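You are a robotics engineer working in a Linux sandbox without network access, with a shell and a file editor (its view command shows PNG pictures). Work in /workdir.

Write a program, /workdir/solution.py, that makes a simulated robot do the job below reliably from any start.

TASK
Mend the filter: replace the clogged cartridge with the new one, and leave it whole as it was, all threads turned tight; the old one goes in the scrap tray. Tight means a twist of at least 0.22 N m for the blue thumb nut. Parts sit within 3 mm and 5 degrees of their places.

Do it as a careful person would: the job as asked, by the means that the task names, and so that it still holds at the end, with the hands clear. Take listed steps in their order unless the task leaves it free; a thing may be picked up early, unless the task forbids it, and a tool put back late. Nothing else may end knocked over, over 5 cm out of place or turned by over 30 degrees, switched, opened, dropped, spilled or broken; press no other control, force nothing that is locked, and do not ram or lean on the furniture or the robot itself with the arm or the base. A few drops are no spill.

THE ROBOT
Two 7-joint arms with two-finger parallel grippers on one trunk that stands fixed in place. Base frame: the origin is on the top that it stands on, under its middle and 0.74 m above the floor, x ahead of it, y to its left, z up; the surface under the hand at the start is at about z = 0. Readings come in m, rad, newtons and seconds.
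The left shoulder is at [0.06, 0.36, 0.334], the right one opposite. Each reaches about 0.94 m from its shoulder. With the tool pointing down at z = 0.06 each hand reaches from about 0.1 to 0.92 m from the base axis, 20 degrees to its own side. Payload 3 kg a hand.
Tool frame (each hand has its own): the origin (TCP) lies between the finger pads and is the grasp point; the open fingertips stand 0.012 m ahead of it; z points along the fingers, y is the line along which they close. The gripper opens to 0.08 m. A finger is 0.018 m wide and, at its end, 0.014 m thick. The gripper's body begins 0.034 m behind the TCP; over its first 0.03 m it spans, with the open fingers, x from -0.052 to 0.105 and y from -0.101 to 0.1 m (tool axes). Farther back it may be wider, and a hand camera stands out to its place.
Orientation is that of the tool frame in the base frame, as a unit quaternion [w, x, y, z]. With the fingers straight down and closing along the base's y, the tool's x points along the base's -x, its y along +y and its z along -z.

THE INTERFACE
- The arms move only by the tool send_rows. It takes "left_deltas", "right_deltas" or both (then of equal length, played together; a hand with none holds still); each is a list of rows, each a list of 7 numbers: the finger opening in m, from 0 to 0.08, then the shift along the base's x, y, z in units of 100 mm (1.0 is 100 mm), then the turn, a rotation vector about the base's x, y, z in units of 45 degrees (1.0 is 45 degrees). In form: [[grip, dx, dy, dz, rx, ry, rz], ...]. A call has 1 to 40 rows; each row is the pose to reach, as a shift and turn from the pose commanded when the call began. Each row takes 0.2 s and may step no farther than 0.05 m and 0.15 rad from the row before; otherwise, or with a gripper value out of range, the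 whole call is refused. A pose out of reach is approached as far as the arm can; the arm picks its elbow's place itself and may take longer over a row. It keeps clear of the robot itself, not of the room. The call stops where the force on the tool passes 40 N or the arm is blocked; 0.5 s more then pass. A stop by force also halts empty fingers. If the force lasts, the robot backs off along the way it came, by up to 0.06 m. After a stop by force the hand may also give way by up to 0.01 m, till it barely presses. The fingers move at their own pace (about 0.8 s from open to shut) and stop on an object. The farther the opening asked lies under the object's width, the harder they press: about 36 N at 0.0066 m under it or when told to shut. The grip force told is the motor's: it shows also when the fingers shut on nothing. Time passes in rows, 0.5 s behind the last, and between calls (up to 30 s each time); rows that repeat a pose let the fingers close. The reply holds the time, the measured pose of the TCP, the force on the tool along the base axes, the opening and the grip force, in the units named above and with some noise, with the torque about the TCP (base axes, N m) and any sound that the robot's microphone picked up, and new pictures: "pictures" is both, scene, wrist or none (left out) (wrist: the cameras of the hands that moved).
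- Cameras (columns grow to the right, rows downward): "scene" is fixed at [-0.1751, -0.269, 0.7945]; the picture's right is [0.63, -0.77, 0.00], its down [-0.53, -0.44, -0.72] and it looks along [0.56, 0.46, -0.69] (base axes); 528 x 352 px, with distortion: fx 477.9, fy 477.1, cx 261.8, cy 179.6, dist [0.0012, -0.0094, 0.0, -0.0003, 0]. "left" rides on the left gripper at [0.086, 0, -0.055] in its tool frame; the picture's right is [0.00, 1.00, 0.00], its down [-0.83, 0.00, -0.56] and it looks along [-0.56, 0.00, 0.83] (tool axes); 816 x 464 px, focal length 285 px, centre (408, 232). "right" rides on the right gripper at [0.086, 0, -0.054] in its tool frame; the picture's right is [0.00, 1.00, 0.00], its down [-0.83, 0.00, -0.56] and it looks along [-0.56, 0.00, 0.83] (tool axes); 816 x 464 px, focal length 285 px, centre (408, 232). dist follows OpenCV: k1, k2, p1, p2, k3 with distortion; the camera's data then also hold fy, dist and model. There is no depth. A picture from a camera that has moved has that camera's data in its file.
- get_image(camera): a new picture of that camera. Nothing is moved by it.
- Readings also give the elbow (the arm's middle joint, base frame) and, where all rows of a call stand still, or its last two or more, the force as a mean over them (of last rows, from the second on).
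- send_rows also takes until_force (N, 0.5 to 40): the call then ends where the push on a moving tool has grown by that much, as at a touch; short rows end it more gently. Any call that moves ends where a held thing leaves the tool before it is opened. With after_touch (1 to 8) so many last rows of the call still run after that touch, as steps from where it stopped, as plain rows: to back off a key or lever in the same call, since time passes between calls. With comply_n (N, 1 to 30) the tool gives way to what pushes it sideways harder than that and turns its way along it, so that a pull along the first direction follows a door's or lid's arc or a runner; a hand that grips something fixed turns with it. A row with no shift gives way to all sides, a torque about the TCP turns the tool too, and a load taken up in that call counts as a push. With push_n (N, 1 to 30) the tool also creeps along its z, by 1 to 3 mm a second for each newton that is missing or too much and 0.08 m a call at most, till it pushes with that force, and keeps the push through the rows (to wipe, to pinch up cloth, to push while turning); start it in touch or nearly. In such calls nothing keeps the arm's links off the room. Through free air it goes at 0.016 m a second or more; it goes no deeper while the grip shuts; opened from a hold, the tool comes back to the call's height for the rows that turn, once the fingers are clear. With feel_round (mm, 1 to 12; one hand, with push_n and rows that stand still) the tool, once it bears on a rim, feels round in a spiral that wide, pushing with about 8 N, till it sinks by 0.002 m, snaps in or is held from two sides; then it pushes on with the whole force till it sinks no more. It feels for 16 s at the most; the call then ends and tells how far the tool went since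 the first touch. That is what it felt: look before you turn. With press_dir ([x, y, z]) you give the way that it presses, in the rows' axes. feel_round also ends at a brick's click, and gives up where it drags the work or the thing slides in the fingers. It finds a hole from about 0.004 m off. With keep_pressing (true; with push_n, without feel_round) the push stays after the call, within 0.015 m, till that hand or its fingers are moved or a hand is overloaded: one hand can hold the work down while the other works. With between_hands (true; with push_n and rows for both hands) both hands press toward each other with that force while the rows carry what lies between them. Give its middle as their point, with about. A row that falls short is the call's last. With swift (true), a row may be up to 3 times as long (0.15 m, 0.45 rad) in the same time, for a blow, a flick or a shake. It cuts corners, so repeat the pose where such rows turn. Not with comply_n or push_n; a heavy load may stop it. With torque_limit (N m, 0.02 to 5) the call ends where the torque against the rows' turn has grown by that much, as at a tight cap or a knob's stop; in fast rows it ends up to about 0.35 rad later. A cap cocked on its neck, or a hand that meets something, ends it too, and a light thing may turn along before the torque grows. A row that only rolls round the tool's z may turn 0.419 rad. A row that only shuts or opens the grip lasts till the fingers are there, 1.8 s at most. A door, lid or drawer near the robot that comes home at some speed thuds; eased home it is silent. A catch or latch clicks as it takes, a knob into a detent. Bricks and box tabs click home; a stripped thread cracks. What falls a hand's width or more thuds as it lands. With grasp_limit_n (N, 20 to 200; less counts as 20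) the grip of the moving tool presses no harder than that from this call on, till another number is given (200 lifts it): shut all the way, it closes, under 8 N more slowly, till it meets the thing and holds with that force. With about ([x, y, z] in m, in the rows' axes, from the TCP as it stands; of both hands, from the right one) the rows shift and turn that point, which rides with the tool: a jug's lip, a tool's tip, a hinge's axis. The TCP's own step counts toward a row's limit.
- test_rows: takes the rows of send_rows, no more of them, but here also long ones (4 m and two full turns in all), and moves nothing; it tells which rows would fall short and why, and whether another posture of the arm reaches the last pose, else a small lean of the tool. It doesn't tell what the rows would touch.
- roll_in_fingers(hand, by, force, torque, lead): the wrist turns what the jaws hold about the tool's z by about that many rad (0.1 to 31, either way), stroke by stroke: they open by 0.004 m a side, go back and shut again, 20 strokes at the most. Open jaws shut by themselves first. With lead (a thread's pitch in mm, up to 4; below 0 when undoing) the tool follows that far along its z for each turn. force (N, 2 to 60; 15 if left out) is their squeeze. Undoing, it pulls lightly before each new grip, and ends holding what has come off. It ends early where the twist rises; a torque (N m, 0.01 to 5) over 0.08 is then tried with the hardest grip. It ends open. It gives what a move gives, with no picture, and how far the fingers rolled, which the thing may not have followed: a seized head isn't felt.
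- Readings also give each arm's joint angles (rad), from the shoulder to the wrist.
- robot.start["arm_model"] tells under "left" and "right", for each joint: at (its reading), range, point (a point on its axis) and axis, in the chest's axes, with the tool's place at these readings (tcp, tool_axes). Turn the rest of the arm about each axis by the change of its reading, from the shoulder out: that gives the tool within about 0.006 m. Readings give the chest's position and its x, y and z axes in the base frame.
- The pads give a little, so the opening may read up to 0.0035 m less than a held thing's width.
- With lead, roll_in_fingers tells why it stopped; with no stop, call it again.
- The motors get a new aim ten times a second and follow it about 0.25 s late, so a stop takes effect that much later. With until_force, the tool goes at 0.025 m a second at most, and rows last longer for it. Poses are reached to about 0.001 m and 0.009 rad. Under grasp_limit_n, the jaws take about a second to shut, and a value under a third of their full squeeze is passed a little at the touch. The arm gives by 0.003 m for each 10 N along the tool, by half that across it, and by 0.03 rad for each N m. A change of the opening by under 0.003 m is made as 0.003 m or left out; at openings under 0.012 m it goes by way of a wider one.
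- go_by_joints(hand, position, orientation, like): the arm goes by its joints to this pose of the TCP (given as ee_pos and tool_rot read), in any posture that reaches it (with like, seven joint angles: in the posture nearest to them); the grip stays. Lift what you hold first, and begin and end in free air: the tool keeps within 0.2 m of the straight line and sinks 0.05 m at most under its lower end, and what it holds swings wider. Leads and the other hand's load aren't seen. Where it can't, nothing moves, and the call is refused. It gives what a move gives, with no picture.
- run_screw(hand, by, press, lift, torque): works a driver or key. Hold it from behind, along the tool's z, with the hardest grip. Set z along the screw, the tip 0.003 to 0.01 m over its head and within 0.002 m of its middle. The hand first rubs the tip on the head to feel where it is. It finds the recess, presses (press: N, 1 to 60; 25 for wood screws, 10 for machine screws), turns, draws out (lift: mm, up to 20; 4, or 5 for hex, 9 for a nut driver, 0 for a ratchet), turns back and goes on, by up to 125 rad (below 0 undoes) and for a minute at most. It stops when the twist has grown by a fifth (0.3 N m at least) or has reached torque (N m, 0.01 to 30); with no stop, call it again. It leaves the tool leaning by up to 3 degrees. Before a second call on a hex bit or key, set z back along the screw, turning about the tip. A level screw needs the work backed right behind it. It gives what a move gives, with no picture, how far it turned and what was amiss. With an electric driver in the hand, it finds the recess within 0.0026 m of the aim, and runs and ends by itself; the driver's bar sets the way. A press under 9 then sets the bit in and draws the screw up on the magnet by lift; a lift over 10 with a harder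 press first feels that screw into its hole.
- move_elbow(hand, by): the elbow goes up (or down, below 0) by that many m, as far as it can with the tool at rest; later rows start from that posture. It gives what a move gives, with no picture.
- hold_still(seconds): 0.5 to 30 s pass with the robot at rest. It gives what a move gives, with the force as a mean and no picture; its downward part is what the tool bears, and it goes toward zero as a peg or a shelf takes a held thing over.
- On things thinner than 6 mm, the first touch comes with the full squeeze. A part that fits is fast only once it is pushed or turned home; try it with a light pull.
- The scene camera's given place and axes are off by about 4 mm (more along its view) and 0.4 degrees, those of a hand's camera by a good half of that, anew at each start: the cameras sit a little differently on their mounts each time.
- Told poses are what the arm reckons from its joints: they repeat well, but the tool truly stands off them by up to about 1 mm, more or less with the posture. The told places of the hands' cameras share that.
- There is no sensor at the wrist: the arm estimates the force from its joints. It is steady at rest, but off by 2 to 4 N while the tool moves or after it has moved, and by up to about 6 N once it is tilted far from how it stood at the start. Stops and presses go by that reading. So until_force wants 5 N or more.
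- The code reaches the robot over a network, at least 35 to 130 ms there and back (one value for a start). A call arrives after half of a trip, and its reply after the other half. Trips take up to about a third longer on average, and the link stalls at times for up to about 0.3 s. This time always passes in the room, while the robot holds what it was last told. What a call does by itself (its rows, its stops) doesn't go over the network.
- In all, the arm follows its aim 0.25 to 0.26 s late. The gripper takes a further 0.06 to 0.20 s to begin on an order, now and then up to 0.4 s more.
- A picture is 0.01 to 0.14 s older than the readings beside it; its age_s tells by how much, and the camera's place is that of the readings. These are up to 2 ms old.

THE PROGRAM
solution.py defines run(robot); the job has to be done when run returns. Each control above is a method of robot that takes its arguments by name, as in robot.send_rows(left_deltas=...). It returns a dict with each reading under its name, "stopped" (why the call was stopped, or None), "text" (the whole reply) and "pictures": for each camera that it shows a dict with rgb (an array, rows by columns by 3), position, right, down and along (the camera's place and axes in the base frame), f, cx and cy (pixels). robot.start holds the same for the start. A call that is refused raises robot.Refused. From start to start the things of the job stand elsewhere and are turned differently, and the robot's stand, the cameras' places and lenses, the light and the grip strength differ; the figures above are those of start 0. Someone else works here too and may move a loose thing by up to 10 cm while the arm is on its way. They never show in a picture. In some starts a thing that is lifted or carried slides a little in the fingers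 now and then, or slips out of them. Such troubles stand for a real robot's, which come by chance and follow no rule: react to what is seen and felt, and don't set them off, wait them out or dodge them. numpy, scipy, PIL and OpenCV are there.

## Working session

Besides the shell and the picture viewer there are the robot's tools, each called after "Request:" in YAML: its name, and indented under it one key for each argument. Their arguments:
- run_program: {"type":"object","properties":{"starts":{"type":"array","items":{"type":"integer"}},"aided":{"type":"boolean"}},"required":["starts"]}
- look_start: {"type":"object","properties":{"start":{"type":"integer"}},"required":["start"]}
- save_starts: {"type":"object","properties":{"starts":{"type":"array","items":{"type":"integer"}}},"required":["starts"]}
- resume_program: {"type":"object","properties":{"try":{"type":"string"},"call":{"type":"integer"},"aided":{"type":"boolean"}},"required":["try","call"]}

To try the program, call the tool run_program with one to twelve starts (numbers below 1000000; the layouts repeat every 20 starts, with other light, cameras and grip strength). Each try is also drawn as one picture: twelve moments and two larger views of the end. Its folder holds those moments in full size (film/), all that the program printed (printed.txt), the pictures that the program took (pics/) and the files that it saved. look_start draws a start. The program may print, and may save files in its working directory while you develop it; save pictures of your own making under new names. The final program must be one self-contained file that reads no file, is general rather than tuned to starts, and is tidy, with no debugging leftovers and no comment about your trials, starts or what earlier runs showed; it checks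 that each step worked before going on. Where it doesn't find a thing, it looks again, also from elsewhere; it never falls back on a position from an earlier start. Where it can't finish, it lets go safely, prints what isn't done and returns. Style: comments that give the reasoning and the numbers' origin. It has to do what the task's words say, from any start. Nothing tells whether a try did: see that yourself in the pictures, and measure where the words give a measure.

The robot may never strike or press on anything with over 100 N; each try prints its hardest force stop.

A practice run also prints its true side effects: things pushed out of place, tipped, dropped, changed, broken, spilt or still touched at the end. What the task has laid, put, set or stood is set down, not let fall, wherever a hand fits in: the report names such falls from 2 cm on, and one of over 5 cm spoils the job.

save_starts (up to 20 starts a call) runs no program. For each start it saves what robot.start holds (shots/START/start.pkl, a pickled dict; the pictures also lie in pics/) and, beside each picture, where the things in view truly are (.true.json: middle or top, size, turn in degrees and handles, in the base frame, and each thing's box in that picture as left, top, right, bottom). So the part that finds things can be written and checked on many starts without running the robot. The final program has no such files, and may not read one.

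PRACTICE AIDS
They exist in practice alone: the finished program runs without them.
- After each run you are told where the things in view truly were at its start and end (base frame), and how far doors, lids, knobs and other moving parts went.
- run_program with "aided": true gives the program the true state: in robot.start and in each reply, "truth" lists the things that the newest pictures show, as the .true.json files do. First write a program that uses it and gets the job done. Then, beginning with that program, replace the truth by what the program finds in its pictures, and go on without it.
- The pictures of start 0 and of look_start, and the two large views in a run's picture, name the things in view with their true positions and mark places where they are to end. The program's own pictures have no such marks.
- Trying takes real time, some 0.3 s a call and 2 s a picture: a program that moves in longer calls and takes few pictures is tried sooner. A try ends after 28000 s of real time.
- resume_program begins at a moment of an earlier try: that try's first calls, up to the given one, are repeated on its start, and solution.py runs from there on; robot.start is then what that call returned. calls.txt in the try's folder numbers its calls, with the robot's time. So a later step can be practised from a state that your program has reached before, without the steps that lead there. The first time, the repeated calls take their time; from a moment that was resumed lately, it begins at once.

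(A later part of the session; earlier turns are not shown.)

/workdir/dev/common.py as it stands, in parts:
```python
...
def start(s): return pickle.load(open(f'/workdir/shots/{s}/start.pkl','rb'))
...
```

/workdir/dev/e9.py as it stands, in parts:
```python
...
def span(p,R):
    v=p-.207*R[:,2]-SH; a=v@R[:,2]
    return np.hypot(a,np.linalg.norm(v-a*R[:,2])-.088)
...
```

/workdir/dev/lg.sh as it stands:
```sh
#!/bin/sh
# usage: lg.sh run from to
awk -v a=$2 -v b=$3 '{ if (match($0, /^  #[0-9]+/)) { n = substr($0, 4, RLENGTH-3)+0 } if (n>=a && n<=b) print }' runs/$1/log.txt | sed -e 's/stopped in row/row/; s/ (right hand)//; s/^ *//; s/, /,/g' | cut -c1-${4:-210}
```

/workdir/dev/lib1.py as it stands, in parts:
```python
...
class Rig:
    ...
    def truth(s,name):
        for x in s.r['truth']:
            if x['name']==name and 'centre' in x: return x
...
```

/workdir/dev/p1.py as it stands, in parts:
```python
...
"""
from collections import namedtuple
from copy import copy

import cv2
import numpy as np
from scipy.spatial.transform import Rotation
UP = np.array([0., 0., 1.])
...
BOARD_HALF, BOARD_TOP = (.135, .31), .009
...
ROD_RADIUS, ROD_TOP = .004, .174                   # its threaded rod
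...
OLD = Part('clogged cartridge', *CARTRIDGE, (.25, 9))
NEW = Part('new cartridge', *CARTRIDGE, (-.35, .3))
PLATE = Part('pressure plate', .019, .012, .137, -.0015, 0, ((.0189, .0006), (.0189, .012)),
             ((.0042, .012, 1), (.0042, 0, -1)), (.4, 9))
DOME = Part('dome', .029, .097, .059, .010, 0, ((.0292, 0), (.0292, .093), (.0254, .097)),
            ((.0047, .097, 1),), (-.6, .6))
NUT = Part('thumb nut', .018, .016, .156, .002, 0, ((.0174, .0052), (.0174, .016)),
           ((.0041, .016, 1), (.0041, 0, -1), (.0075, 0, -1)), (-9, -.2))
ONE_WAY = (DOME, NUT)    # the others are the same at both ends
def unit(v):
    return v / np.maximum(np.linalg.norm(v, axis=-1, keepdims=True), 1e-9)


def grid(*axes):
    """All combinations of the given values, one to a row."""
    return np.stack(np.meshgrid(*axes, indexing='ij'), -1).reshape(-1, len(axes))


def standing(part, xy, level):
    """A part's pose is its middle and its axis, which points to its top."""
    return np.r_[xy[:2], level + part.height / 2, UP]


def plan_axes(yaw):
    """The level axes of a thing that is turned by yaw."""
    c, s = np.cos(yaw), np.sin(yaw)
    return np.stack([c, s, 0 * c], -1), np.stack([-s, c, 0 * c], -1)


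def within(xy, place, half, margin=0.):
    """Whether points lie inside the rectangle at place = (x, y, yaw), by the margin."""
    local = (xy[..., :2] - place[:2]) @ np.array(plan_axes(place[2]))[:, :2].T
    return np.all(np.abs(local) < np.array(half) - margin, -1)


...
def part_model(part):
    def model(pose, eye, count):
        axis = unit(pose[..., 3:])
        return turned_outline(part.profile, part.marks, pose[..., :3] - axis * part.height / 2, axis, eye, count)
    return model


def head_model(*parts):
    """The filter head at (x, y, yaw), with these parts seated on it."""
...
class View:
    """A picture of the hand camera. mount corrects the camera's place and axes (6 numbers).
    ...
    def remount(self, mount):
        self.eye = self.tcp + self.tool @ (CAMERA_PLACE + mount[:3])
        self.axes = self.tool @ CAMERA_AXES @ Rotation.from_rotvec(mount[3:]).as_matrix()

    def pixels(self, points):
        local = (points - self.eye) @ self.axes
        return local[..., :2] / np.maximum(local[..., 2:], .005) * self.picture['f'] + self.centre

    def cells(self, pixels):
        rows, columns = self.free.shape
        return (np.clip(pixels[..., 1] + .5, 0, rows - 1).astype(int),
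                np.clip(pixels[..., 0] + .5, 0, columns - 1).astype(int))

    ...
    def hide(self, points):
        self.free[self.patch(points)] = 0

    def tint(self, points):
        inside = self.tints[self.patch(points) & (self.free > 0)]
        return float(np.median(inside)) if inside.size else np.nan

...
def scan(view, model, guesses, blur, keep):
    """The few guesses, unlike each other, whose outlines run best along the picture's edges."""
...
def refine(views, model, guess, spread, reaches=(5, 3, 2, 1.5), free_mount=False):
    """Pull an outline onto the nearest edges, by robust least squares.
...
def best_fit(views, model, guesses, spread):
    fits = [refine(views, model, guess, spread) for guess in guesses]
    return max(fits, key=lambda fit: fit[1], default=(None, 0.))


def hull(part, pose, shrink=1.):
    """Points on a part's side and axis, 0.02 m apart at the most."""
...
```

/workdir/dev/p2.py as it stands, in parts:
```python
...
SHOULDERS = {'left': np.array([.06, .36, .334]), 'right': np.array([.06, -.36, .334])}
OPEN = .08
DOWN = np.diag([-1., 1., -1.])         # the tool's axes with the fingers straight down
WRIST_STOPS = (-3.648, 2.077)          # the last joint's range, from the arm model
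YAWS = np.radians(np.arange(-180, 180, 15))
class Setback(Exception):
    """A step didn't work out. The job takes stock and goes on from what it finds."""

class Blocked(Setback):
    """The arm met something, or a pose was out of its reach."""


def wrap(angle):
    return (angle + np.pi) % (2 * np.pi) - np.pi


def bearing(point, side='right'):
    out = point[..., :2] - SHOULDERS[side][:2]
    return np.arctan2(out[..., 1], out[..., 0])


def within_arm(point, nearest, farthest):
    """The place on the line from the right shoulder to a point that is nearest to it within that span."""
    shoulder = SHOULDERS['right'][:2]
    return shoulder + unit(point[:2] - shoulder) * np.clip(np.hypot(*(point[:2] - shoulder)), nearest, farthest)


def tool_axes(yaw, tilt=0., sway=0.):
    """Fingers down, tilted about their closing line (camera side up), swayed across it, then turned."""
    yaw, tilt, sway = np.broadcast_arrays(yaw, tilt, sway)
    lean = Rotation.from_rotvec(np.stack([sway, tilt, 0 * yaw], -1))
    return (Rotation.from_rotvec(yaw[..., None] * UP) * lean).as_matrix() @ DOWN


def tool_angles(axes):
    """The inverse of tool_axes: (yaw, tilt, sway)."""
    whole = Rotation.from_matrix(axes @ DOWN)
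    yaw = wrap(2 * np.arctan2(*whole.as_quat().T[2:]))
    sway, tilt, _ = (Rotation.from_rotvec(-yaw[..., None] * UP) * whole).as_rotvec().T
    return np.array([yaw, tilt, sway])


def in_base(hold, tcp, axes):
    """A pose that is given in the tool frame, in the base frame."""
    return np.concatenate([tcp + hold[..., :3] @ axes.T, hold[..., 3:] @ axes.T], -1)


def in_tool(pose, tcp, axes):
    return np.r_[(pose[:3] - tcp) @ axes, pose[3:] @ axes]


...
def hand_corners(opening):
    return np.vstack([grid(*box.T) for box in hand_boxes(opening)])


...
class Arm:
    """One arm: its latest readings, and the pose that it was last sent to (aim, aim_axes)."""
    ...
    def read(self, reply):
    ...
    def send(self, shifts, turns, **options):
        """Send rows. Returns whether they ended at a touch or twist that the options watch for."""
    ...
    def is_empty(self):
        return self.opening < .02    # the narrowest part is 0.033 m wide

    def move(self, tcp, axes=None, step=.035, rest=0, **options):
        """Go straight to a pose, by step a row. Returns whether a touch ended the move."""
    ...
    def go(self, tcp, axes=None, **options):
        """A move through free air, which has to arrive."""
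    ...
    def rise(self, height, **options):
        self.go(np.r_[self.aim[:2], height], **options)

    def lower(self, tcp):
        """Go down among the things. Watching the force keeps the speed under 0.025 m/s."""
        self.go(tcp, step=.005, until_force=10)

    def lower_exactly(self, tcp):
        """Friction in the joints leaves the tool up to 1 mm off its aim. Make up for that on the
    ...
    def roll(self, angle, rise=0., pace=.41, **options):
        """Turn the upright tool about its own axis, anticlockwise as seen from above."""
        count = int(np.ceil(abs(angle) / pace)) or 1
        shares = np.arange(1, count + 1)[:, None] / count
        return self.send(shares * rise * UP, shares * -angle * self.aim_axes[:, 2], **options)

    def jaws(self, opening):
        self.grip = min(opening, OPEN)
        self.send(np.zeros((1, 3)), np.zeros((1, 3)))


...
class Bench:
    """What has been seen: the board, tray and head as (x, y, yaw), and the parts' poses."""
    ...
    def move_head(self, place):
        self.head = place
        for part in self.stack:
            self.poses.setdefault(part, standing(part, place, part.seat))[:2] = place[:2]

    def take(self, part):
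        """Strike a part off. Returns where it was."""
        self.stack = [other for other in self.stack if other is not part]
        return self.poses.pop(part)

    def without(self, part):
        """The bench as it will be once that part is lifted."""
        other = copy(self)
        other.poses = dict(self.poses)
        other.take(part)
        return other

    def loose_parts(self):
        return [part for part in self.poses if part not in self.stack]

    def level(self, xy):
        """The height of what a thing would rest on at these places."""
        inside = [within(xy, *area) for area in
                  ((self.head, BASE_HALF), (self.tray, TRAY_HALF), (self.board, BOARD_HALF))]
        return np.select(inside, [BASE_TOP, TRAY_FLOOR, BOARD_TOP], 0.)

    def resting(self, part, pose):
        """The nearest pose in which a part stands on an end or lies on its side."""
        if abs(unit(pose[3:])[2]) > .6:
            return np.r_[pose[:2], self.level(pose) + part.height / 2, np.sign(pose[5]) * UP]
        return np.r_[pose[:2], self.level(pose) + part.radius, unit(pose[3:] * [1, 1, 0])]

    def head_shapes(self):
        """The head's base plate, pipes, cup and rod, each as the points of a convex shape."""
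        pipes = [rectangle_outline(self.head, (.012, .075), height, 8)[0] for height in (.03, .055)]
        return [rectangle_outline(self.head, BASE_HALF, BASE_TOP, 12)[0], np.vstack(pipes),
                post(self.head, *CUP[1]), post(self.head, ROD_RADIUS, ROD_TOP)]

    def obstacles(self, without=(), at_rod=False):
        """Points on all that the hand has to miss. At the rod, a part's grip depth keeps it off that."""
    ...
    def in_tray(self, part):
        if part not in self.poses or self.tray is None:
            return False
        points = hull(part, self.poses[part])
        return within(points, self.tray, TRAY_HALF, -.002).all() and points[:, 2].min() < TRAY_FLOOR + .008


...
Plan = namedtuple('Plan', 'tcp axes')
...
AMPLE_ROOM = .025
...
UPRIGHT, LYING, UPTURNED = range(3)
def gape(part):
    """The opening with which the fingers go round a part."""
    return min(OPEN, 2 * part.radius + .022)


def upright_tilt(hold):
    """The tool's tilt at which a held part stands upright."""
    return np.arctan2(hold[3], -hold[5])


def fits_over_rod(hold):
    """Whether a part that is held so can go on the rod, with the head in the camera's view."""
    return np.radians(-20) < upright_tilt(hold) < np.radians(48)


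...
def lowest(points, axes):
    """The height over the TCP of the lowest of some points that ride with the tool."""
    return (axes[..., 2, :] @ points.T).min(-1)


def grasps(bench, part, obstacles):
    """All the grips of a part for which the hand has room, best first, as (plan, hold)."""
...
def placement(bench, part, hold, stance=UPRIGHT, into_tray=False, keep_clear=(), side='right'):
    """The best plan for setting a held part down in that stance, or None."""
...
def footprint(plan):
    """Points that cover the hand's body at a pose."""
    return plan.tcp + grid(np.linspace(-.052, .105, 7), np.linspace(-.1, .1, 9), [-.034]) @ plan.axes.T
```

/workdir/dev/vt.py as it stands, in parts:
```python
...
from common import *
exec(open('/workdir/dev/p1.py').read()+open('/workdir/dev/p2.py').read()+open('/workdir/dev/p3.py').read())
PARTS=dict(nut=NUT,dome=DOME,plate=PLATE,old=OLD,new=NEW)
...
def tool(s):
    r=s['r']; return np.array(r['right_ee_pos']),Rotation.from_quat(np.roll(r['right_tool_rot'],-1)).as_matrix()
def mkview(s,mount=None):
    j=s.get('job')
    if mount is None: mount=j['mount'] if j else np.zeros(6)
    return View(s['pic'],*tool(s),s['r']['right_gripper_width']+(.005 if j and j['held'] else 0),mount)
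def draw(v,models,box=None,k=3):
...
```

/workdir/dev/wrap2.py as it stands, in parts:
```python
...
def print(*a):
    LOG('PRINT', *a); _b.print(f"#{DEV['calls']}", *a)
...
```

```bash
cd /workdir && sh dev/lg.sh 014_start2 218 400 200 | grep -v "jaws<screw\|shot" | cut -c1-200 | tail -n 42; echo; grep -h "screw_down" runs/014_start7/log.txt | grep -i "row\|torque" | cut -c1-260 | head -8;  grep -h "feel<" runs/014_start*/log.txt | grep -v sink | cut -c1-330 | head -12
```

```text
#336 t=517/881 r roll<screw_down<finish p=[334.2,-77.1,172.3] F=[1.3,-1.0,0.5] Tz=-0.02 w=0.033 q4=2.74 q7=0.73
#337 t=518/883 r roll<screw_down<finish p=[334.2,-77.1,172.3] F=[1.8,-0.1,0.5] Tz=-0.06 w=0.0328 q4=2.74 q7=0.79
#338 t=519/886 r roll<screw_down<finish p=[334.1,-77.1,172.3] F=[4.7,2.6,0.1] Tz=-0.06 w=0.0328 q4=2.74 q7=0.86
#339 t=519/888 r roll<screw_down<finish p=[334.1,-77.0,172.3] F=[3.7,4.4,0.8] Tz=-0.07 w=0.0328 q4=2.74 q7=0.92
#340 t=520/890 r roll<screw_down<finish p=[334.1,-77.0,172.2] F=[3.7,4.0,1.2] Tz=0.05 w=0.0328 q4=2.74 q7=0.99
PRINT Setback: the thumb nut does not draw tight.
#341 t=521/891 r jaws<take_stock p=[333.6,-77.6,173.1] F=[1.1,1.3,0.4] Tz=0.1 w=0.0447 q4=2.74 q7=0.99
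#342 t=522/892 r go<rise<travel<look_at p=[333.4,-78.1,200.9] F=[1.2,1.0,-0.3] Tz=0.01 w=0.0447 q4=2.72 q7=0.96
#343 t=524/893 r go<travel<look_at<take_stock p=[335.3,-78.8,260.2] F=[-0.3,0.1,0.9] Tz=-0.14 w=0.0798 q4=2.66 q7=0.63
fit find_flat<find_head<take_stock q=0.54 x=[336.3,-78.4,-228.5] [] d=[0.7,0.0,-7.3]
#345 t=526/895 r go<travel<look_at<take_stock p=[355.9,215.5,260.2] F=[2.0,0.5,-0.9] Tz=0.11 w=0.0798 q4=1.76 q7=1.27
fit find_flat<find_tray<take_stock q=0.63 x=[355.4,215.3,53.5] [] d=[0.2,-0.1,0.1]
#347 t=528/897 r go<travel<look_at<look_over p=[354.4,214.5,210.1] F=[2.1,0.8,2.2] Tz=0.08 w=0.0798 q4=1.80 q7=1.30
fit track<look_over<take_stock q=0.72 x=[355.2,214.1,52.0] [-0.0,0.0,1.0] d=[0.1,-0.1,-0.1]
#349 t=532/900 r go<travel<look_at<reach_nut p=[345.7,63.5,213.1] F=[1.9,1.8,-0.8] Tz=-0.06 w=0.0798 q4=2.33 q7=-0.94
#350 t=536/903 r go<travel<look_at<reach_nut p=[336.5,-78.4,215.1] F=[2.1,1.6,-0.3] Tz=-0.08 w=0.0798 q4=2.70 q7=-3.33
fit find_flat<find_head<reach_nut q=0.40 x=[335.7,-78.9,-224.3] [] d=[-0.5,-0.5,4.2]
best on_rod<reach_nut<screw_down q=0.75 x=[335.6,-78.7,166.3] [0.0,0.0,1.0] d=[-0.2,0.3,0.3]
#352 t=536/904 r roll<reach_nut<screw_down<finish p=[336.4,-78.4,214.8] F=[1.9,1.9,-0.6] Tz=0.06 w=0.0798 q4=2.70 q7=-3.34
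#353 t=537/905 r go<reach_nut<screw_down<finish p=[335.6,-78.9,214.6] F=[1.6,1.9,-0.7] Tz=0.11 w=0.0798 q4=2.70 q7=-3.35
#354 t=538/906 r jaws<reach_nut<screw_down<finish p=[335.6,-78.9,214.6] F=[1.6,1.8,-0.7] Tz=0.11 w=0.0498 q4=2.70 q7=-3.35
#355 t=541/907 r go<lower<reach_nut<screw_down p=[335.8,-78.4,172.2] F=[2.0,0.5,0.7] Tz=0.28 w=0.0498 q4=2.73 q7=-3.29
#356 t=542/908 r go<settle<reach_nut<screw_down p=[335.8,-79.5,172.3] F=[1.9,0.6,0.1] Tz=0.15 w=0.0498 q4=2.73 q7=-3.29
#357 t=543/909 r go<settle<reach_nut<screw_down p=[335.4,-78.8,172.1] F=[2.1,0.9,0.3] Tz=0.07 w=0.0498 q4=2.73 q7=-3.30
fit track<reach_nut<screw_down q=0.67 x=[335.4,-78.7,167.0] [0.0,-0.0,1.0] d=[-0.3,0.2,0.7]
#360 t=552/939 r roll<screw_down<finish p=[335.2,-78.1,171.1] F=[-3.1,1.1,2.5] Tz=0.06 w=0.0351 q4=2.64 q7=1.37
#362 t=556/942 r roll<screw_down<finish p=[335.0,-78.9,171.5] F=[3.2,0.9,-2.1] Tz=-0.07 w=0.046 q4=2.73 q7=-3.31
#364 t=563/970 r roll<screw_down<finish p=[335.4,-78.8,170.4] F=[-2.6,1.9,0.5] Tz=0.06 w=0.0328 q4=2.65 q7=1.38 || nut=[0.335,-0.078,0.165] tilt 0 yaw 126.0
#366 t=567/974 r roll<screw_down<finish p=[335.6,-78.4,170.7] F=[1.8,1.0,0.5] Tz=0.05 w=0.0458 q4=2.73 q7=-3.30
#368 t=574/998 r roll<screw_down<finish p=[335.6,-78.1,169.7] F=[2.6,0.5,-1.8] Tz=0.29 w=0.034 q4=2.67 q7=0.48 row 24: the torque grew by the amount asked
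#370 t=576/1002 r roll<screw_down<finish p=[335.8,-77.9,169.2] F=[1.8,0.9,0.6] Tz=0.05 w=0.046 q4=2.71 q7=-0.78
#372 t=578/1009 r roll<screw_down<finish p=[335.4,-77.7,169.2] F=[3.3,0.4,-0.2] Tz=0.63 w=0.0347 q4=2.71 q7=-0.73
#373 t=579/1012 r roll<screw_down<finish p=[335.8,-77.4,169.3] F=[1.6,-0.6,-0.4] Tz=0.72 w=0.0351 q4=2.71 q7=-0.67
PRINT The thumb nut is tight,at about 0.49 N m.
#375 t=581/1015 r go<rise<travel<look_at p=[335.5,-78.0,202.0] F=[0.5,-0.6,-1.2] Tz=-0.06 w=0.046 q4=2.69 q7=-0.67
#376 t=583/1017 r go<travel<look_at<finish p=[335.5,-78.3,215.2] F=[0.4,-0.1,-0.7] Tz=-0.13 w=0.08 q4=2.65 q7=0.20
fit find_flat<find_head<finish q=0.54 x=[336.2,-79.0,-228.0] [] d=[0.4,-0.0,-3.8]
best on_rod<finish q=0.73 x=[336.2,-79.1,163.7] [0.0,-0.0,1.0] d=[0.1,-0.1,-0.3]
#378 t=586/1021 r go<travel<look_at<look_over p=[354.9,214.2,209.6] F=[1.2,-1.4,0.5] Tz=0.0 w=0.08 q4=1.76 q7=0.61
fit track<look_over q=0.72 x=[355.2,213.8,51.8] [-0.0,0.0,1.0] d=[0.0,-0.3,-0.2]
#380 t=588/1024 r go<rise<leave p=[355.4,214.4,299.8] F=[1.8,-1.3,-1.5] Tz=-0.11 w=0.08 q4=1.68 q7=0.66
PRINT The filter is mended,and the clogged cartridge is in the tray.

  #412 t=712/1256 r roll<screw_down<finish p=[343.9, 6.0, 169.8] F=[0.9, -0.7, -0.3] Tz=-0.1 w=0.034 q4=2.52 q7=-1.82 stopped in row 9 (right hand): the torque grew by the amount asked
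  #227 t=366/575 r feel<thread_on<put_on p=[400.3, 76.9, 177.1] F=[0.3, -1.9, 2.8] Tz=-0.01 w=0.0347 q4=2.20 q7=0.89 the right tool went since the first touch: [-0.0003, -0.0009, -0.01] stopped in row 3 (right hand): it sank and bears again, or is held from two sides || nut=[0.399, 0.077, 0.171] tilt 0 yaw -119.0
  #186 t=335/552 r feel<thread_on<put_on p=[324.0, 49.7, 151.4] F=[-1.3, 0.8, 1.3] Tz=-0.07 w=0.0369 q4=2.44 q7=0.86 the right tool went since the first touch: [-0.0001, 0.0012, -0.017] stopped in row 3 (right hand): it sank and bears again, or is held from two sides || plate=[0.325, 0.049, 0.143] tilt 0 yaw -78.0
  #228 t=391/613 r feel<thread_on<put_on p=[333.5, -76.7, 177.3] F=[2.1, 0.5, 0.6] Tz=0.15 w=0.0349 q4=2.73 q7=0.78 the right tool went since the first touch: [-0.0006, 0.0001, -0.0097] stopped in row 3 (right hand): it sank and bears again, or is held from two sides || nut=[0.333, -0.077, 0.171] tilt 0 yaw -97.0
  #340 t=506/1000 r feel<thread_on<put_on p=[337.0, -167.8, 150.3] F=[-0.1, 0.8, 2.6] Tz=0.12 w=0.0347 q4=2.92 q7=0.62 the right tool went since the first touch: [-0.0007, 0.0005, -0.0169] stopped in row 3 (right hand): it sank and bears again, or is held from two sides || plate=[0.337, -0.168, 0.143] tilt 1 yaw -78.0
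  #183 t=338/542 r feel<thread_on<put_on p=[345.4, 9.6, 150.7] F=[1.6, -1.4, 2.0] Tz=-0.03 w=0.0346 q4=2.51 q7=0.86 the right tool went since the first touch: [-0.0005, -0.001, -0.017] stopped in row 3 (right hand): it sank and bears again, or is held from two sides || plate=[0.344, 0.009, 0.143] tilt 0 yaw -15.0
  #325 t=541/903 r feel<thread_on<put_on p=[344.9, 9.6, 177.0] F=[1.8, -1.6, 9.6] Tz=0.02 w=0.0351 q4=2.50 q7=0.55 the right tool went since the first touch: [-0.0028, -0.0022, -0.0105] || nut=[0.344, 0.01, 0.171] tilt 0 yaw -44.0
  #327 t=547/922 r feel<thread_on<put_on p=[344.8, 9.5, 177.0] F=[2.5, 0.7, -0.3] Tz=-0.01 w=0.0351 q4=2.51 q7=0.56 the right tool went since the first touch: [0.0, -0.0001, 0.0] stopped in row 3 (right hand): it sank and bears again, or is held from two sides
  #329 t=553/937 r feel<thread_on<put_on p=[344.8, 9.5, 176.9] F=[3.5, 1.1, -0.9] Tz=-0.16 w=0.0351 q4=2.51 q7=0.56 the right tool went since the first touch: [0.0, -0.0001, -0.0001] stopped in row 3 (right hand): it sank and bears again, or is held from two sides
  #331 t=558/952 r feel<thread_on<put_on p=[344.9, 9.5, 176.9] F=[0.7, -1.7, 1.9] Tz=-0.03 w=0.0351 q4=2.51 q7=0.56 the right tool went since the first touch: [0.0, 0.0, 0.0] stopped in row 3 (right hand): it sank and bears again, or is held from two sides
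  #229 t=384/607 r feel<thread_on<put_on p=[377.2, 21.6, 177.7] F=[-2.0, -0.6, 0.5] Tz=0.01 w=0.0328 q4=2.40 q7=0.85 the right tool went since the first touch: [0.0, 0.0, 0.0] stopped in row 3 (right hand): it sank and bears again, or is held from two sides || nut=[0.375, 0.021, 0.171] tilt 0 yaw -109.0
  #240 t=401/602 r feel<thread_on<put_on p=[318.3, 74.0, 167.4] F=[-0.5, 0.4, 0.4] Tz=0.13 w=0.0371 q4=2.36 q7=0.44 the right tool went since the first touch: [-0.0005, -0.0009, -0.0198] stopped in row 3 (right hand): it sank and bears again, or is held from two sides || plate=[0.319, 0.074, 0.16] tilt 0 yaw -82.0
```

```bash
cd /workdir && python dev/slides.py 014 | cut -c1-170; grep -h "PRINT" runs/014_start*/log.txt | sort | uniq -c | sort -rn | head -30
```

```text
014_start0
   #230 OUT go<lower<set_down<take_s z=211 head=[0.22, 0.07, 0.092] tilt 0 yaw 29.0 new=[0.323, -0.055, 0.048] ti
014_start1
014_start10
014_start12
014_start16
   #116 plate go<lower<set_down<take_o side 0.9->0.6 z -7.3->-11.5 tilt 0->0
014_start2
014_start3
   #235 OUT go<lower<set_down<leave z=214 head=[0.294, 0.164, 0.092] tilt 0 yaw 32.0 plate=[0.293, 0.164, 0.143]
014_start4
014_start5
   #168 OUT go<rise<set_down<take_st z=215 #168 t=238/639 r go<rise<set_down<take_stock p=[338.9, -166.5, 215.2] 
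   #303 OUT go<rise<lift<pick z=88 plate=[0.271, 0.023, 0.015] tilt 0 yaw -84.0
014_start7
   #238 dome go<travel<set_down<take_ side 1.6->4.0 z -38.5->-37.8 tilt 2->5
014_start8
014_start9
   #71 OUT go<lower<set_down<take_o z=100 nut=[0.336, -0.096, 0.018] tilt 178 yaw -144.0
   #138 OUT go<rise<lift<pick z=219 old=[0.32, 0.073, 0.098] tilt 0 yaw -78.0
   #342 old go<travel<set_down<bring side 0.5->0.1 z -42.8->-45.4 tilt 0->0
   #416 old go<lower<set_down<scrap side 1.6->1.3 z -42.3->-49.8 tilt 0->0
   #471 OUT go<rise<lift<pick z=188 old=[0.364, 0.306, 0.052] tilt 0 yaw -92.0
   #496 OUT go<rise<lift<pick z=214 old=[0.383, 0.309, 0.041] tilt 79 yaw -114.0 tray=[0.364, 0.287, 0.024
    112 PRINT Setback: the hand met something on its way.
     80 PRINT Setback: there is no room for the pressure plate.
      6 PRINT Setback: the thumb nut does not draw tight.
      5 PRINT The filter is mended, and the clogged cartridge is in the tray.
      4 PRINT Not done: fitting the new cartridge, fitting the pressure plate, fitting the dome, fitting the thumb nut, scrapping the clogged cartridge
      2 PRINT The thumb nut cannot be found or reached.
      2 PRINT The hand could not get clear: there is no room for the pressure plate.
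      2 PRINT Setback: stopped in row 4 (right hand): the held thing left the tool; the commanded pose is now the measured one.
      2 PRINT Setback: stopped in row 3 (right hand): the held thing left the tool; the commanded pose is now the measured one.
      2 PRINT Not done: fitting the thumb nut
      1 PRINT The thumb nut is tight, at about 0.78 N m.
      1 PRINT The thumb nut is tight, at about 0.70 N m.
      1 PRINT The thumb nut is tight, at about 0.57 N m.
      1 PRINT The thumb nut is tight, at about 0.52 N m.
      1 PRINT The thumb nut is tight, at about 0.49 N m.
      1 PRINT The hand could not get clear: stopped in row 3 (right hand): the held thing left the tool; the commanded pose is now the measured one.
      1 PRINT Setback: the thumb nut is no longer where it was.
      1 PRINT Setback: the pressure plate is no longer where it was.
      1 PRINT Setback: the filter has moved, or the thumb nut has turned in the fingers.
      1 PRINT Setback: the clogged cartridge did not come to rest where it should.
      1 PRINT Setback: the arm fell short.
      1 PRINT Setback: stopped in row 6 (right hand): the held thing left the tool; the commanded pose is now the measured one.
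      1 PRINT Setback: stopped in row 5 (right hand): the held thing left the tool; the commanded pose is now the measured one.
      1 PRINT Setback: stopped in row 5 (right hand): the force on the tool passed its limit at 40 N (the readings are from after the stop); the commanded pose is now the measured one.
      1 PRINT Setback: stopped in row 3 (right hand): the force on the tool passed its limit at 40 N (the readings are from after the stop); the commanded pose is now the measured one.
      1 PRINT Setback: stopped in row 21 (right hand): the held thing left the tool; the commanded pose is now the measured one.
      1 PRINT Not done: fitting the dome, fitting the thumb nut
```

```bash
cd /workdir && grep -n "unscrew" runs/014_start0/log.txt | grep -i "rise" | cut -c1-230 | head; grep -h "left the tool" runs/014_start9/log.txt | cut -c1-200 | head -4; python - <<'E'
import sys; sys.path.insert(0,'dev')
from common import *
m=start(0)['arm_model']['right']
for k,v in m.items():
    if isinstance(v,list) and isinstance(v[0],dict):
        for j in v: print(j)
    else: print(k,v)
E
```

```text
68:  #53 t=102/190 r go<rise<unscrew<take_off p=[294.7, 207.3, 176.4] F=[1.6, 0.4, -3.4] Tz=-0.18 w=0.0348 q4=1.94 q7=-3.10
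69:  #54 t=104/197 r go<rise<lift<unscrew p=[294.0, 207.3, 183.1] F=[1.4, -1.4, -18.9] Tz=-0.34 w=0.0326 q4=1.94 q7=-3.10 || head=[0.294, 0.206, 0.093] tilt 0 yaw -78.0 plate=[0.294, 0.206, 0.145] tilt 0 yaw -78.0 nut=[0.294, 0.20
70:  #55 t=105/199 r go<rise<lift<unscrew p=[294.1, 206.7, 203.5] F=[2.9, 0.9, -17.5] Tz=-0.19 w=0.0326 q4=1.93 q7=-3.12 || head=[0.294, 0.206, 0.114] tilt 0 yaw -78.0 plate=[0.294, 0.206, 0.165] tilt 0 yaw -78.0 dome=[0.294, 0.20
  #71 t=145/284 r go<lower<set_down<take_off p=[283.5, -85.2, 99.6] F=[-1.9, -0.4, -0.9] Tz=0.02 w=0.0128 q4=2.87 q7=0.33 stopped in row 21 (right hand): the held thing left the tool || nut=[0.336, -0
PRINT Setback: stopped in row 21 (right hand): the held thing left the tool; the commanded pose is now the measured one.
  #138 t=244/423 r go<rise<lift<pick p=[318.8, 75.8, 219.2] F=[-1.3, 0.4, 0.7] Tz=0.08 w=0.0013 q4=2.34 q7=1.07 stopped in row 4 (right hand): the held thing left the tool || old=[0.32, 0.073, 0.098] 
PRINT Setback: stopped in row 4 (right hand): the held thing left the tool; the commanded pose is now the measured one.
at [0.71332, -0.31835, 0.19059, 2.18323, 0.06178, 1.27217, 0.87633]
range [[-2.86234, 2.86234], [-1.72788, 1.72788], [-2.86234, 2.86234], [0.10472, 3.03687], [-2.86234, 2.86234], [-0.57596, 3.12414], [-3.64774, 2.07694]]
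point [[0.06, -0.36, 0.0], [0.06, -0.36, 0.0], [-0.0148, -0.4247, 0.3002], [0.0331, -0.3626, 0.3255], [0.2796, -0.0587, 0.2911], [0.2796, -0.0587, 0.2911], [0.3359, 0.0089, 0.1841]]
axis [[0.0, 0.0, 1.0], [-0.6544, 0.7562, 0.0], [-0.2367, -0.2048, 0.9497], [-0.7786, 0.6248, -0.0593], [0.6117, 0.7343, -0.2945], [-0.7684, 0.64, -0.0003], [0.0001, -0.0005, -1.0]]
slides [False, False, False, False, False, False, False]
tcp [0.3359, 0.0088, 0.0841]
tool_axes [[-1.0, 0.0, -0.0001], [0.0, 1.0, -0.0005], [0.0001, -0.0005, -1.0]]
```

```bash
cd /workdir && python - <<'E'
s=open('dev/p2.py').read()
s=s.replace('''class Blocked(Setback):
    """The arm met something, or a pose was out of its reach."""
''','''class Blocked(Setback):
    """The arm met something, or a pose was out of its reach."""


class Lost(Exception):
    """A part can't be found or gripped, so the job can't go on."""
''')
s=s.replace('''def within_arm(point, nearest, farthest):
    """The place on the line from the right shoulder to a point that is nearest to it within that span."""
    shoulder = SHOULDERS['right'][:2]
''','''def within_arm(point, nearest, farthest, side='right'):
    """The place, at such a distance from the shoulder as seen from above, that is nearest to a point."""
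    shoulder = SHOULDERS[side][:2]
''')
open('dev/p2.py','w').write(s)
E
cat > dev/p3.py <<'E'


# ---------------------------------------------------------------- looking
SEEN = .33    # fit quality: a thing that is there scores 0.45 or more, chance 0.25 or less


def end_shift(part, pose, other):
    """How far a part's ends lie from where they were."""
    swing = (unit(pose[3:]) - unit(other[3:])) * part.height / 2
    return max(np.linalg.norm(pose[:3] - other[:3] + side * swing) for side in (-1, 1))


def fit_at_rest(part, views, pose):
    """Fit a part that rests within a few mm of pose. Returns its pose and the fit's quality."""
    swing = .03 if abs(pose[5]) < .999 else 1e-4
    found, quality = refine(views, part_model(part), pose, (.003, .003, .001, swing, swing, swing))
    return np.r_[found[:2], pose[2], unit(found[3:])], quality


def track(part, view, pose, least=SEEN):
    """The exact pose of a part that is still where it was, else None."""
    found, quality = fit_at_rest(part, [view], pose)
    return found if quality > least and end_shift(part, found, pose) < .006 else None


def slipped(hold, axes, slip):
    """A hold after a slip between the pads: (down, aside, across the pads, swing about their line)."""
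    across = np.array([0., 1., 0.])
    down = unit(-axes[2] * (1 - across))
    swing = Rotation.from_rotvec(slip[..., 3:] * across)
    shift = slip[..., :3] @ np.array([down, np.cross(down, across), across])
    return np.concatenate([swing.apply(hold[:3]) + shift, swing.apply(hold[3:])], -1)


class Eyes:
    """Finds the things with the right hand's camera and keeps the bench up to date."""

    def __init__(self, hand, bench):
        self.hand, self.arm, self.bench = hand, hand.arm, bench
        self.mount = np.zeros(6)

    def look(self):
        reply = self.arm.robot.get_image(camera=self.arm.side)
        opening = self.arm.opening + (.005 if self.hand.part else 0)    # the pads give round a held part
        return View(reply['pictures'][self.arm.side], self.arm.tcp, opening, self.mount)

    def look_at(self, point, height=.21, yaw=0.):
        """Look down on a point, from as near above it as the upright hand gets clear of the walls."""
        tcp = np.r_[within_arm(point, .32, .72), height]
        tcp[:2] = min(tcp[0], self.bench.board[0] + .17), max(tcp[1], -.37)
        off = point[:2] - tcp[:2]
        if np.hypot(*off) > .03:    # the camera looks 34 degrees ahead: turn it toward the point
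            yaw = np.arctan2(off[1], off[0])
        middle, half_range = np.mean(WRIST_STOPS), np.ptp(WRIST_STOPS) / 2 - .5
        wrist = middle + np.clip(wrap(bearing(tcp) - yaw - middle), -half_range, half_range)
        try:
            self.hand.travel(Plan(tcp, tool_axes(bearing(tcp) - wrist)))
        except Blocked as why:
            print(f'Looking from where the hand got to: {why}.')
        return self.look()

    def lookouts(self, first=None):
        """Pictures from above a likely place, then of the whole board from three sides."""
        if first is not None:
            yield self.look_at(first, .26)
        along = plan_axes(self.bench.board[2])[1][:2]
        for turn in (-.8, .8, 2.2):
            for offset in (-.1, .1, -.25, .28):
                point = within_arm(self.bench.board[:2] + offset * along, .32, .72)
                yield self.look_at(point, .32, bearing(point) + turn)

    def flat_guesses(self, step):
        """Places on the board and up to 0.13 m round it, short of the wall."""
        xy = grid(np.arange(.08, .7, step), np.arange(-.55, .75, step))
        return xy[within(xy, self.bench.board, BOARD_HALF, -.13)]

    def survey(self):
        """Find the board and the whole filter on it, and calibrate the camera on the filter."""
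        guesses = grid(np.arange(.2, .55, .01), np.arange(-.3, .45, .01), np.arange(-.35, .36, .035))
        for y in (.09, -.05, .25):
            self.arm.go(np.array([.3, y, .33]), tool_axes(0.), rest=1)
            view = self.look()
            board, quality = best_fit([view], board_model, scan(view, board_model, guesses, 4, 8), (.01, .01, .03))
            if quality > SEEN:
                break
        else:
            raise Setback('the board is not to be seen')
        self.bench.board = board
        self.find_head(view)
        self.calibrate()
        view.remount(self.mount)
        self.bench.board = refine([view], board_model, board, (.003, .003, .01))[0]
        self.find_tray(view)

    def calibrate(self):
        """The camera sits up to some mm off its told place. Pictures of one thing from opposite
        sides and two heights show by how much, since the error turns with the hand."""
        head, model = self.bench.head, head_model(DOME, NUT)
        views = [self.look_at(head, height, bearing(head) + turn)
                 for height, turn in ((.3, -1.5), (.3, 1.6), (.205, 1.6), (.205, .05), (.205, -1.5))]
        found, _ = refine(views, model, np.r_[head, np.zeros(6)], [.005, .005, .03] + [.003] * 3 + [.005] * 3,
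                          (14, 11, 9, 7, 5, 4, 3, 2, 1.5, 1.5), free_mount=True)
        if min(refine([view], model, found[:3], [1e-5] * 3, [1.5])[1] for view in views) < SEEN:
            raise Setback('the pictures of the filter disagree')
        self.mount = found[3:]
        self.bench.move_head(found[:3])

    def find_flat(self, name, model, last, view, yaws, tint=None):
        """Find the head or the tray: where it was last, else anywhere, else from elsewhere."""
        for view in chain([view], self.lookouts(last)):
            if last is not None:
                place, quality = refine([view], model, last, (.003, .003, .03))
                if quality > SEEN:
                    return place
            xy = self.flat_guesses(.007)
            guesses = np.vstack([np.column_stack([xy, np.full(len(xy), yaw)]) for yaw in yaws])
            place, quality = best_fit([view], model, scan(view, model, guesses, 2.2, 6), (.005, .005, .1))
            if quality > SEEN and (tint is None or view.tint(model(place, view.eye, 8)[0]) > tint):
                return place
        raise Setback(f'the {name} is not to be seen')

    def head_as_seen(self):
        stack = self.bench.stack
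        return head_model(*stack[2:] or stack)    # the dome blurs what is in it

    def find_head(self, view):
        yaws = np.radians(np.arange(-90, 90, 7.5))
        self.bench.move_head(self.find_flat('filter', self.head_as_seen(), self.bench.head, view, yaws))

    def find_tray(self, view):
        yaws = np.radians(np.arange(-45, 45, 7.5))
        self.bench.tray = self.find_flat('tray', tray_model, self.bench.tray, view, yaws, tint=.6)    # it is red

    def on_rod(self, part, view):
        """The pose of a part that sits on the rod at any height, or None."""
        model, head = part_model(part), self.bench.head
        guesses = np.array([standing(part, head, foot) for foot in np.arange(part.seat - .002, ROD_TOP, .001)])
        pose, quality = best_fit([view], model, scan(view, model, guesses, 2, 3),
                                 (.0005, .0005, .003, .003, .003, 1e-4))
        low, high = part.tint
        if quality > SEEN and low < view.tint(hull(part, pose, .8)) < high:
            return np.r_[pose[:3], UP]
        return None

    def hide_others(self, view, part, nearer_than=np.inf):
        shapes = self.bench.head_shapes() + [hull(p, pose) for p, pose in self.bench.poses.items() if p is not part]
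        for points in shapes:
            if np.linalg.norm(points - view.eye, axis=1).min() < nearer_than:
                view.hide(points)

    def candidates(self, part, view):
        """Poses, best first, at which a part may stand or lie in this picture."""
        self.hide_others(view, part)
        model, fits = part_model(part), []
        ends = [UP, -UP] if part in ONE_WAY else [UP]
        sides = plan_axes(np.radians(np.arange(0, 180, 12)))[0]
        for step, height, axes in ((.0035, part.height / 2, ends), (.005, part.radius, sides)):
            xy = self.flat_guesses(step)
            middles = np.column_stack([xy, self.bench.level(xy) + height])
            middles = middles[view.free[view.cells(view.pixels(middles))] > 0]
            middles = middles[np.linalg.norm(middles - view.eye, axis=1) < .48]    # farther off it is too small
            if len(middles):
                guesses = np.vstack([np.hstack([middles, np.tile(axis, (len(middles), 1))]) for axis in axes])
                fits += [refine([view], model, guess, (.004, .004, .003, .1, .1, .1))
                         for guess in scan(view, model, guesses, 1.6, 6)]
        low, high = part.tint
        return [pose for pose, quality in sorted(fits, key=lambda fit: -fit[1])
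                if quality > SEEN - .05 and low < view.tint(hull(part, pose, .8)) < high]

    def confirm(self, part, guess):
        """Take a closer look at a candidate from two sides. Returns its pose, or None."""
        views = [self.look_at(guess, yaw=bearing(guess) + turn) for turn in (-.8, .9)]
        for view in views:
            self.hide_others(view, part, np.linalg.norm(guess[:3] - view.eye) - part.radius)
        fits = []
        for way in (1, -1) if part in ONE_WAY else (np.copysign(1, guess[5]),):
            pose, quality = refine(views, part_model(part), np.r_[guess[:3], way * unit(guess[3:])],
                                   (.005, .005, .004, .1, .1, .1), (9, 7, 5, 3, 2, 1.5))
            # A part seldom leans on something, and such a fit has more freedom: it has to be clearly better.
            fits += [(np.r_[pose[:3], unit(pose[3:])], quality - .12),
                     fit_at_rest(part, views, self.bench.resting(part, pose))]
        pose, quality = max(fits, key=lambda fit: fit[1])
        return pose if quality > SEEN else None

    def search(self, part, last):
        """Look for a part that isn't where it was: first on the rod, then all over the bench."""
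        bench = self.bench
        if last is not None and np.hypot(*(last[:2] - bench.head[:2])) < .06:
            pose = self.on_rod(part, self.look_at(bench.head))
            if pose is not None:
                bench.poses[part] = pose
                bench.stack.append(part)
                return
        for view in self.lookouts(last):
            for guess in self.candidates(part, view)[:2]:
                pose = self.confirm(part, guess)
                if pose is not None:
                    bench.poses[part] = pose
                    return

    def check_hold(self):
        """See how the held part really sits in the fingers, for it may have slid. Returns the picture."""
        view, part, hold = self.look(), self.hand.part, self.hand.hold

        def model(slip, eye, count):
            return part_model(part)(in_base(slipped(hold, view.tool, slip), view.tcp, view.tool), eye, count)

        # From so near, one picture hardly tells a shift aside from a slide down. A part mostly stays
        # put or slides straight down, so the freer a fit is, the better it has to be.
        slides = grid(np.arange(0, .021, .002), [0], [0], [0])
        swings = grid(np.arange(-.004, .021, .002), np.arange(-.008, .009, .002), [0], np.arange(-.6, .61, .05))
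        trials = ((slides[:1], (.0005, .0004, .0003, .005), 0),
                  (slides, (.002, .0004, .0003, .005), .05),
                  (scan(view, model, swings, 3, 3), (.003, .003, .0003, .05), .17))
        fits = [(best_fit([view], model, guesses, spread), handicap) for guesses, spread, handicap in trials]
        (slip, quality), _ = max(fits, key=lambda fit: fit[0][1] - fit[1])
        if quality > SEEN - .05:
            self.hand.hold = slipped(hold, view.tool, slip)
        if part is not DOME:    # the camera sees through that
            view.hide(hull(part, self.hand.pose()))
        return view


# ---------------------------------------------------------------- handling
class Hand:
    """One hand, the part that it holds, and the plan that it set out for last."""

    def __init__(self, robot, side):
        self.arm = Arm(robot, side)
        self.part = self.hold = self.plan = None

    def pose(self):
        return in_base(self.hold, self.arm.tcp, self.arm.axes)

    def foot_height(self):
        return self.pose()[2] - self.part.height / 2

    def clear_height(self, axes):
        """The TCP's height at which the hand and its load pass 0.015 m over the rod."""
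        points = hand_corners(OPEN)
        if self.part:
            points = np.vstack([points, hull(self.part, self.hold)])
        return ROD_TOP + .015 - lowest(points, axes)

    def rise_clear(self, *axes):
        """Go straight up to where the hand is clear, as it is turned now and with these axes."""
        height = max(self.clear_height(turned) for turned in (self.arm.aim_axes, *axes))
        if self.arm.aim[2] < height - .005:
            self.arm.rise(height, step=.02)
        return height

    def travel(self, plan):
        """Go up, and across to above the plan's place."""
        arm, legs = self.arm, [plan]
        yaws, tilts, sways = np.transpose([tool_angles(arm.aim_axes), tool_angles(plan.axes)])
        if np.hypot(tilts, sways).max() > .3 and abs(yaws[1] - yaws[0]) > .8:
            # A tilted hand would sweep a wide circle: turn it upright, half way and well within reach.
            middle = within_arm((arm.aim + plan.tcp) / 2, .4, .62, arm.side)
            legs = [Plan(middle, tool_axes(yaw)) for yaw in yaws] + legs
        height = self.rise_clear(*(leg.axes for leg in legs))
        self.plan = plan
        if not self.part:
            arm.grip = OPEN
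        for leg in legs:
            arm.go(np.r_[leg.tcp[:2], max(height, plan.tcp[2])], leg.axes, rest=int(leg is plan))

    def grip(self, part, hold):
        """Shut the fingers, which centre the part between them and square it."""
        self.arm.jaws(0.)
        if abs(self.arm.opening - 2 * part.radius + .002) > .0045:    # the pads give by up to 3.5 mm
            raise Setback(f'the fingers did not close round the {part.name}')
        self.part, self.hold = part, np.r_[hold[:3] * [1, 0, 1], unit(hold[3:] * [1, 0, 1])]

    def carrying(self, foot, yaw):
        """The plan that holds the part upright with its foot there, with the tool at that yaw."""
        axes = tool_axes(yaw, upright_tilt(self.hold))
        return Plan(foot + self.part.height / 2 * UP - axes @ self.hold[:3], axes)

    def touch_down(self, plan):
        """Lower the part till it bears. One that has slid in the fingers does so up to 0.016 m early."""
        arm = self.arm
        touched = (arm.move(plan.tcp + .012 * UP, step=.005, until_force=8)
                   or arm.move(plan.tcp - .008 * UP, step=.002, until_force=6))
        if not touched or arm.tcp[2] > plan.tcp[2] + .016:
            raise Blocked(f'the {self.part.name} did not come to rest where it should')

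    def let_go(self):
        """Open the fingers round the part. Returns its pose."""
        part, pose = self.part, self.pose()
        self.part = self.hold = None
        self.arm.jaws(gape(part))
        return pose

    def note_loss(self):
        """If the fingers have lost their part, return it with the pose that it should have."""
        if not self.part or not self.arm.is_empty():
            return {}
        lost = {self.part: self.pose()}
        self.part = self.hold = None
        return lost


# ---------------------------------------------------------------- the job
WHOLE = [NEW, PLATE, DOME, NUT]
THREAD_START = .163            # the nut's foot, where it lies loose on the rod's thread
STROKE = np.radians(300)       # of the wrist's 328 degrees
STROKE_RISE = .00104           # an M8 thread's pitch of 1.25 mm, over one stroke
TIGHT = .45                    # N m: twice what is asked, as the reading is rough; the head turns at 0.7
MOST_STEPS = 60                # the job takes 15 steps, and a setback about 4 more
# Each hand waits beside the board on its own side; they meet over its near edge.
WAITING = {'left': np.array([.36, .68, .32]), 'right': np.array([.4, -.3, .32])}
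MEETING = np.array([.38, 0, .33])


class Job:
    def __init__(self, robot):
        self.bench, self.hand, self.helper = Bench(), Hand(robot, 'right'), Hand(robot, 'left')
        self.arm, self.eyes = self.hand.arm, Eyes(self.hand, self.bench)
        self.sound = 0                # how many parts of WHOLE have been seen to sit right
        self.missing = {NEW: None}    # parts to look for, each with the place where it was last
        self.doubt = False            # whether things may have moved since they were seen

    # ------------------------------------------------------------ the order of the work
    def run(self):
        for _ in range(MOST_STEPS):
            try:
                if self.step():
                    return True
            except Setback as why:
                print(f'Setback: {why}.')
                self.doubt = True
                if isinstance(why, Blocked) and self.hand.plan:
                    self.bench.spoilt.append(self.hand.plan)
        return False

    def step(self):
        """Do the one thing that the state of the work calls for. Returns True when all is done."""
        bench, stack = self.bench, self.bench.stack
        if bench.tray is None:
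            self.arm.rise(.32)    # out from under the shelf
            self.park_helper()
            self.eyes.survey()
        elif self.doubt:
            self.take_stock()
        elif self.missing:
            self.find_missing()
        elif stack == WHOLE[:self.sound + 1] and len(stack) > self.sound and self.finish(stack[-1]):
            self.sound += 1
        elif len(stack) > self.sound:
            self.take_off(stack[-1])
        elif not bench.in_tray(OLD):
            self.scrap()
        elif self.sound < len(WHOLE):
            self.put_on(WHOLE[self.sound])
        else:
            self.eyes.find_tray(self.eyes.look_at(bench.tray, .26))
            self.look_over(OLD)
            return bench.in_tray(OLD)
        return False

    def park_helper(self):
        """The left hand goes round its own pedestal to where it waits."""
        arm, place = self.helper.arm, WAITING['left']
        if np.linalg.norm(arm.tcp - place) > .02:
            arm.rise(place[2])
            for point in (np.array([.44, .36, place[2]]), place):
                arm.go(point, DOWN)

    def take_stock(self):
        """After a setback: free the hands, then see again where everything is."""
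        bench = self.bench
        for hand in (self.hand, self.helper):
            self.missing.update(hand.note_loss())
            if hand.arm.grip == 0 and not hand.part:
                hand.arm.jaws(hand.arm.opening + .012)
        if self.helper.part:
            self.helper_sets_down()
        self.park_helper()
        if self.hand.part:
            self.set_down()
        self.eyes.find_head(self.eyes.look_at(bench.head, .26))
        self.eyes.find_tray(self.eyes.look_at(bench.tray, .26))
        for part in bench.loose_parts():
            self.look_over(part)
        self.doubt = False

    def look_over(self, part):
        """Check that a loose part is where it was; else it counts as missing."""
        last = self.bench.poses[part]
        pose = track(part, self.eyes.look_at(last), last)
        if pose is None:
            self.missing[part] = self.bench.take(part)
        else:
            self.bench.poses[part] = pose

    def find_missing(self):
        for part, last in list(self.missing.items()):
            self.eyes.search(part, last)
            if part in self.bench.poses:
                del self.missing[part]
        if self.missing:
            raise Lost(' and the '.join(part.name for part in self.missing) + ' cannot be found')

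    # ------------------------------------------------------------ picking up and setting down
    def choose_grasp(self, part, uses, without=()):
        """The best grip, as (plan, hold), for the first use that any grip serves. A use judges a hold."""
        options = grasps(self.bench, part, self.bench.obstacles([part, *without]))
        for use in uses:
            unfit = set()
            for plan, hold in options:
                kind = tuple(hold.round(2))    # many grips differ only by a turn about the part's axis
                if kind not in unfit and use(hold):
                    return plan, hold
                unfit.add(kind)
        return None

    def can_set_down(self, part, *choice):
        """The use of setting a part down in that way."""
        return lambda hold: placement(self.bench.without(part), part, hold, *choice)

    def pick(self, part, plan, hold):
        """Grip a part and lift it, checking on the way down that it is still there."""
        hand, arm, bench, eyes = self.hand, self.arm, self.bench, self.eyes

        def sight(view, least=SEEN):
            found = track(part, view, bench.poses[part], least)
            if found is None:
                raise Setback(f'the {part.name} is no longer where it was')
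            return found

        planned = bench.poses[part]
        bench.poses[part] = sight(eyes.look_at(planned, yaw=tool_angles(plan.axes)[0]))
        tcp = plan.tcp + bench.poses[part][:3] - planned[:3]
        hand.travel(Plan(tcp, plan.axes))
        arm.jaws(gape(part))
        sightings = []
        for height, least in ((.04, SEEN), (0, .2)):    # from very near, the dome's outline is faint
            arm.lower(tcp + height * UP)
            sightings.append(sight(eyes.look(), least))
        seen = in_tool(np.mean(sightings, 0), arm.tcp, arm.axes)
        seen[3:] *= np.sign(seen[3:] @ hold[3:])    # of two like ends, the plan says which is the top
        hand.grip(part, seen)
        bench.take(part)
        arm.rise(arm.aim[2] + .01, step=.004)
        hand.rise_clear()

    def choose_spot(self, keep_clear):
        """Where the held part goes: the clogged cartridge into the tray, and upright if the hold allows."""
        part, hold = self.hand.part, self.hand.hold
        for into_tray in (True, False) if part is OLD else (False,):
            for stance in (UPRIGHT, LYING, UPTURNED):
                for keep in (keep_clear, ()):
                    if plan := placement(self.bench, part, hold, stance, into_tray, keep):
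                        return plan, into_tray
        raise Setback(f'there is no room for the {part.name}')

    def set_down(self, keep_clear=()):
        """Set the held part down, and let go only at the touch."""
        hand, bench, part = self.hand, self.bench, self.hand.part
        for _ in range(3):    # till neither the hold nor the tray has changed on the way
            plan, into_tray = self.choose_spot(keep_clear)
            hand.travel(plan)
            hold, tray = hand.hold, bench.tray
            view = self.eyes.check_hold()
            if into_tray:
                self.eyes.find_tray(view)
            if end_shift(part, hand.hold, hold) < .003 and np.hypot(*(bench.tray - tray)[:2]) < .008:
                break
        hand.travel(plan)
        hand.touch_down(plan)
        bench.poses[part] = bench.resting(part, hand.let_go())
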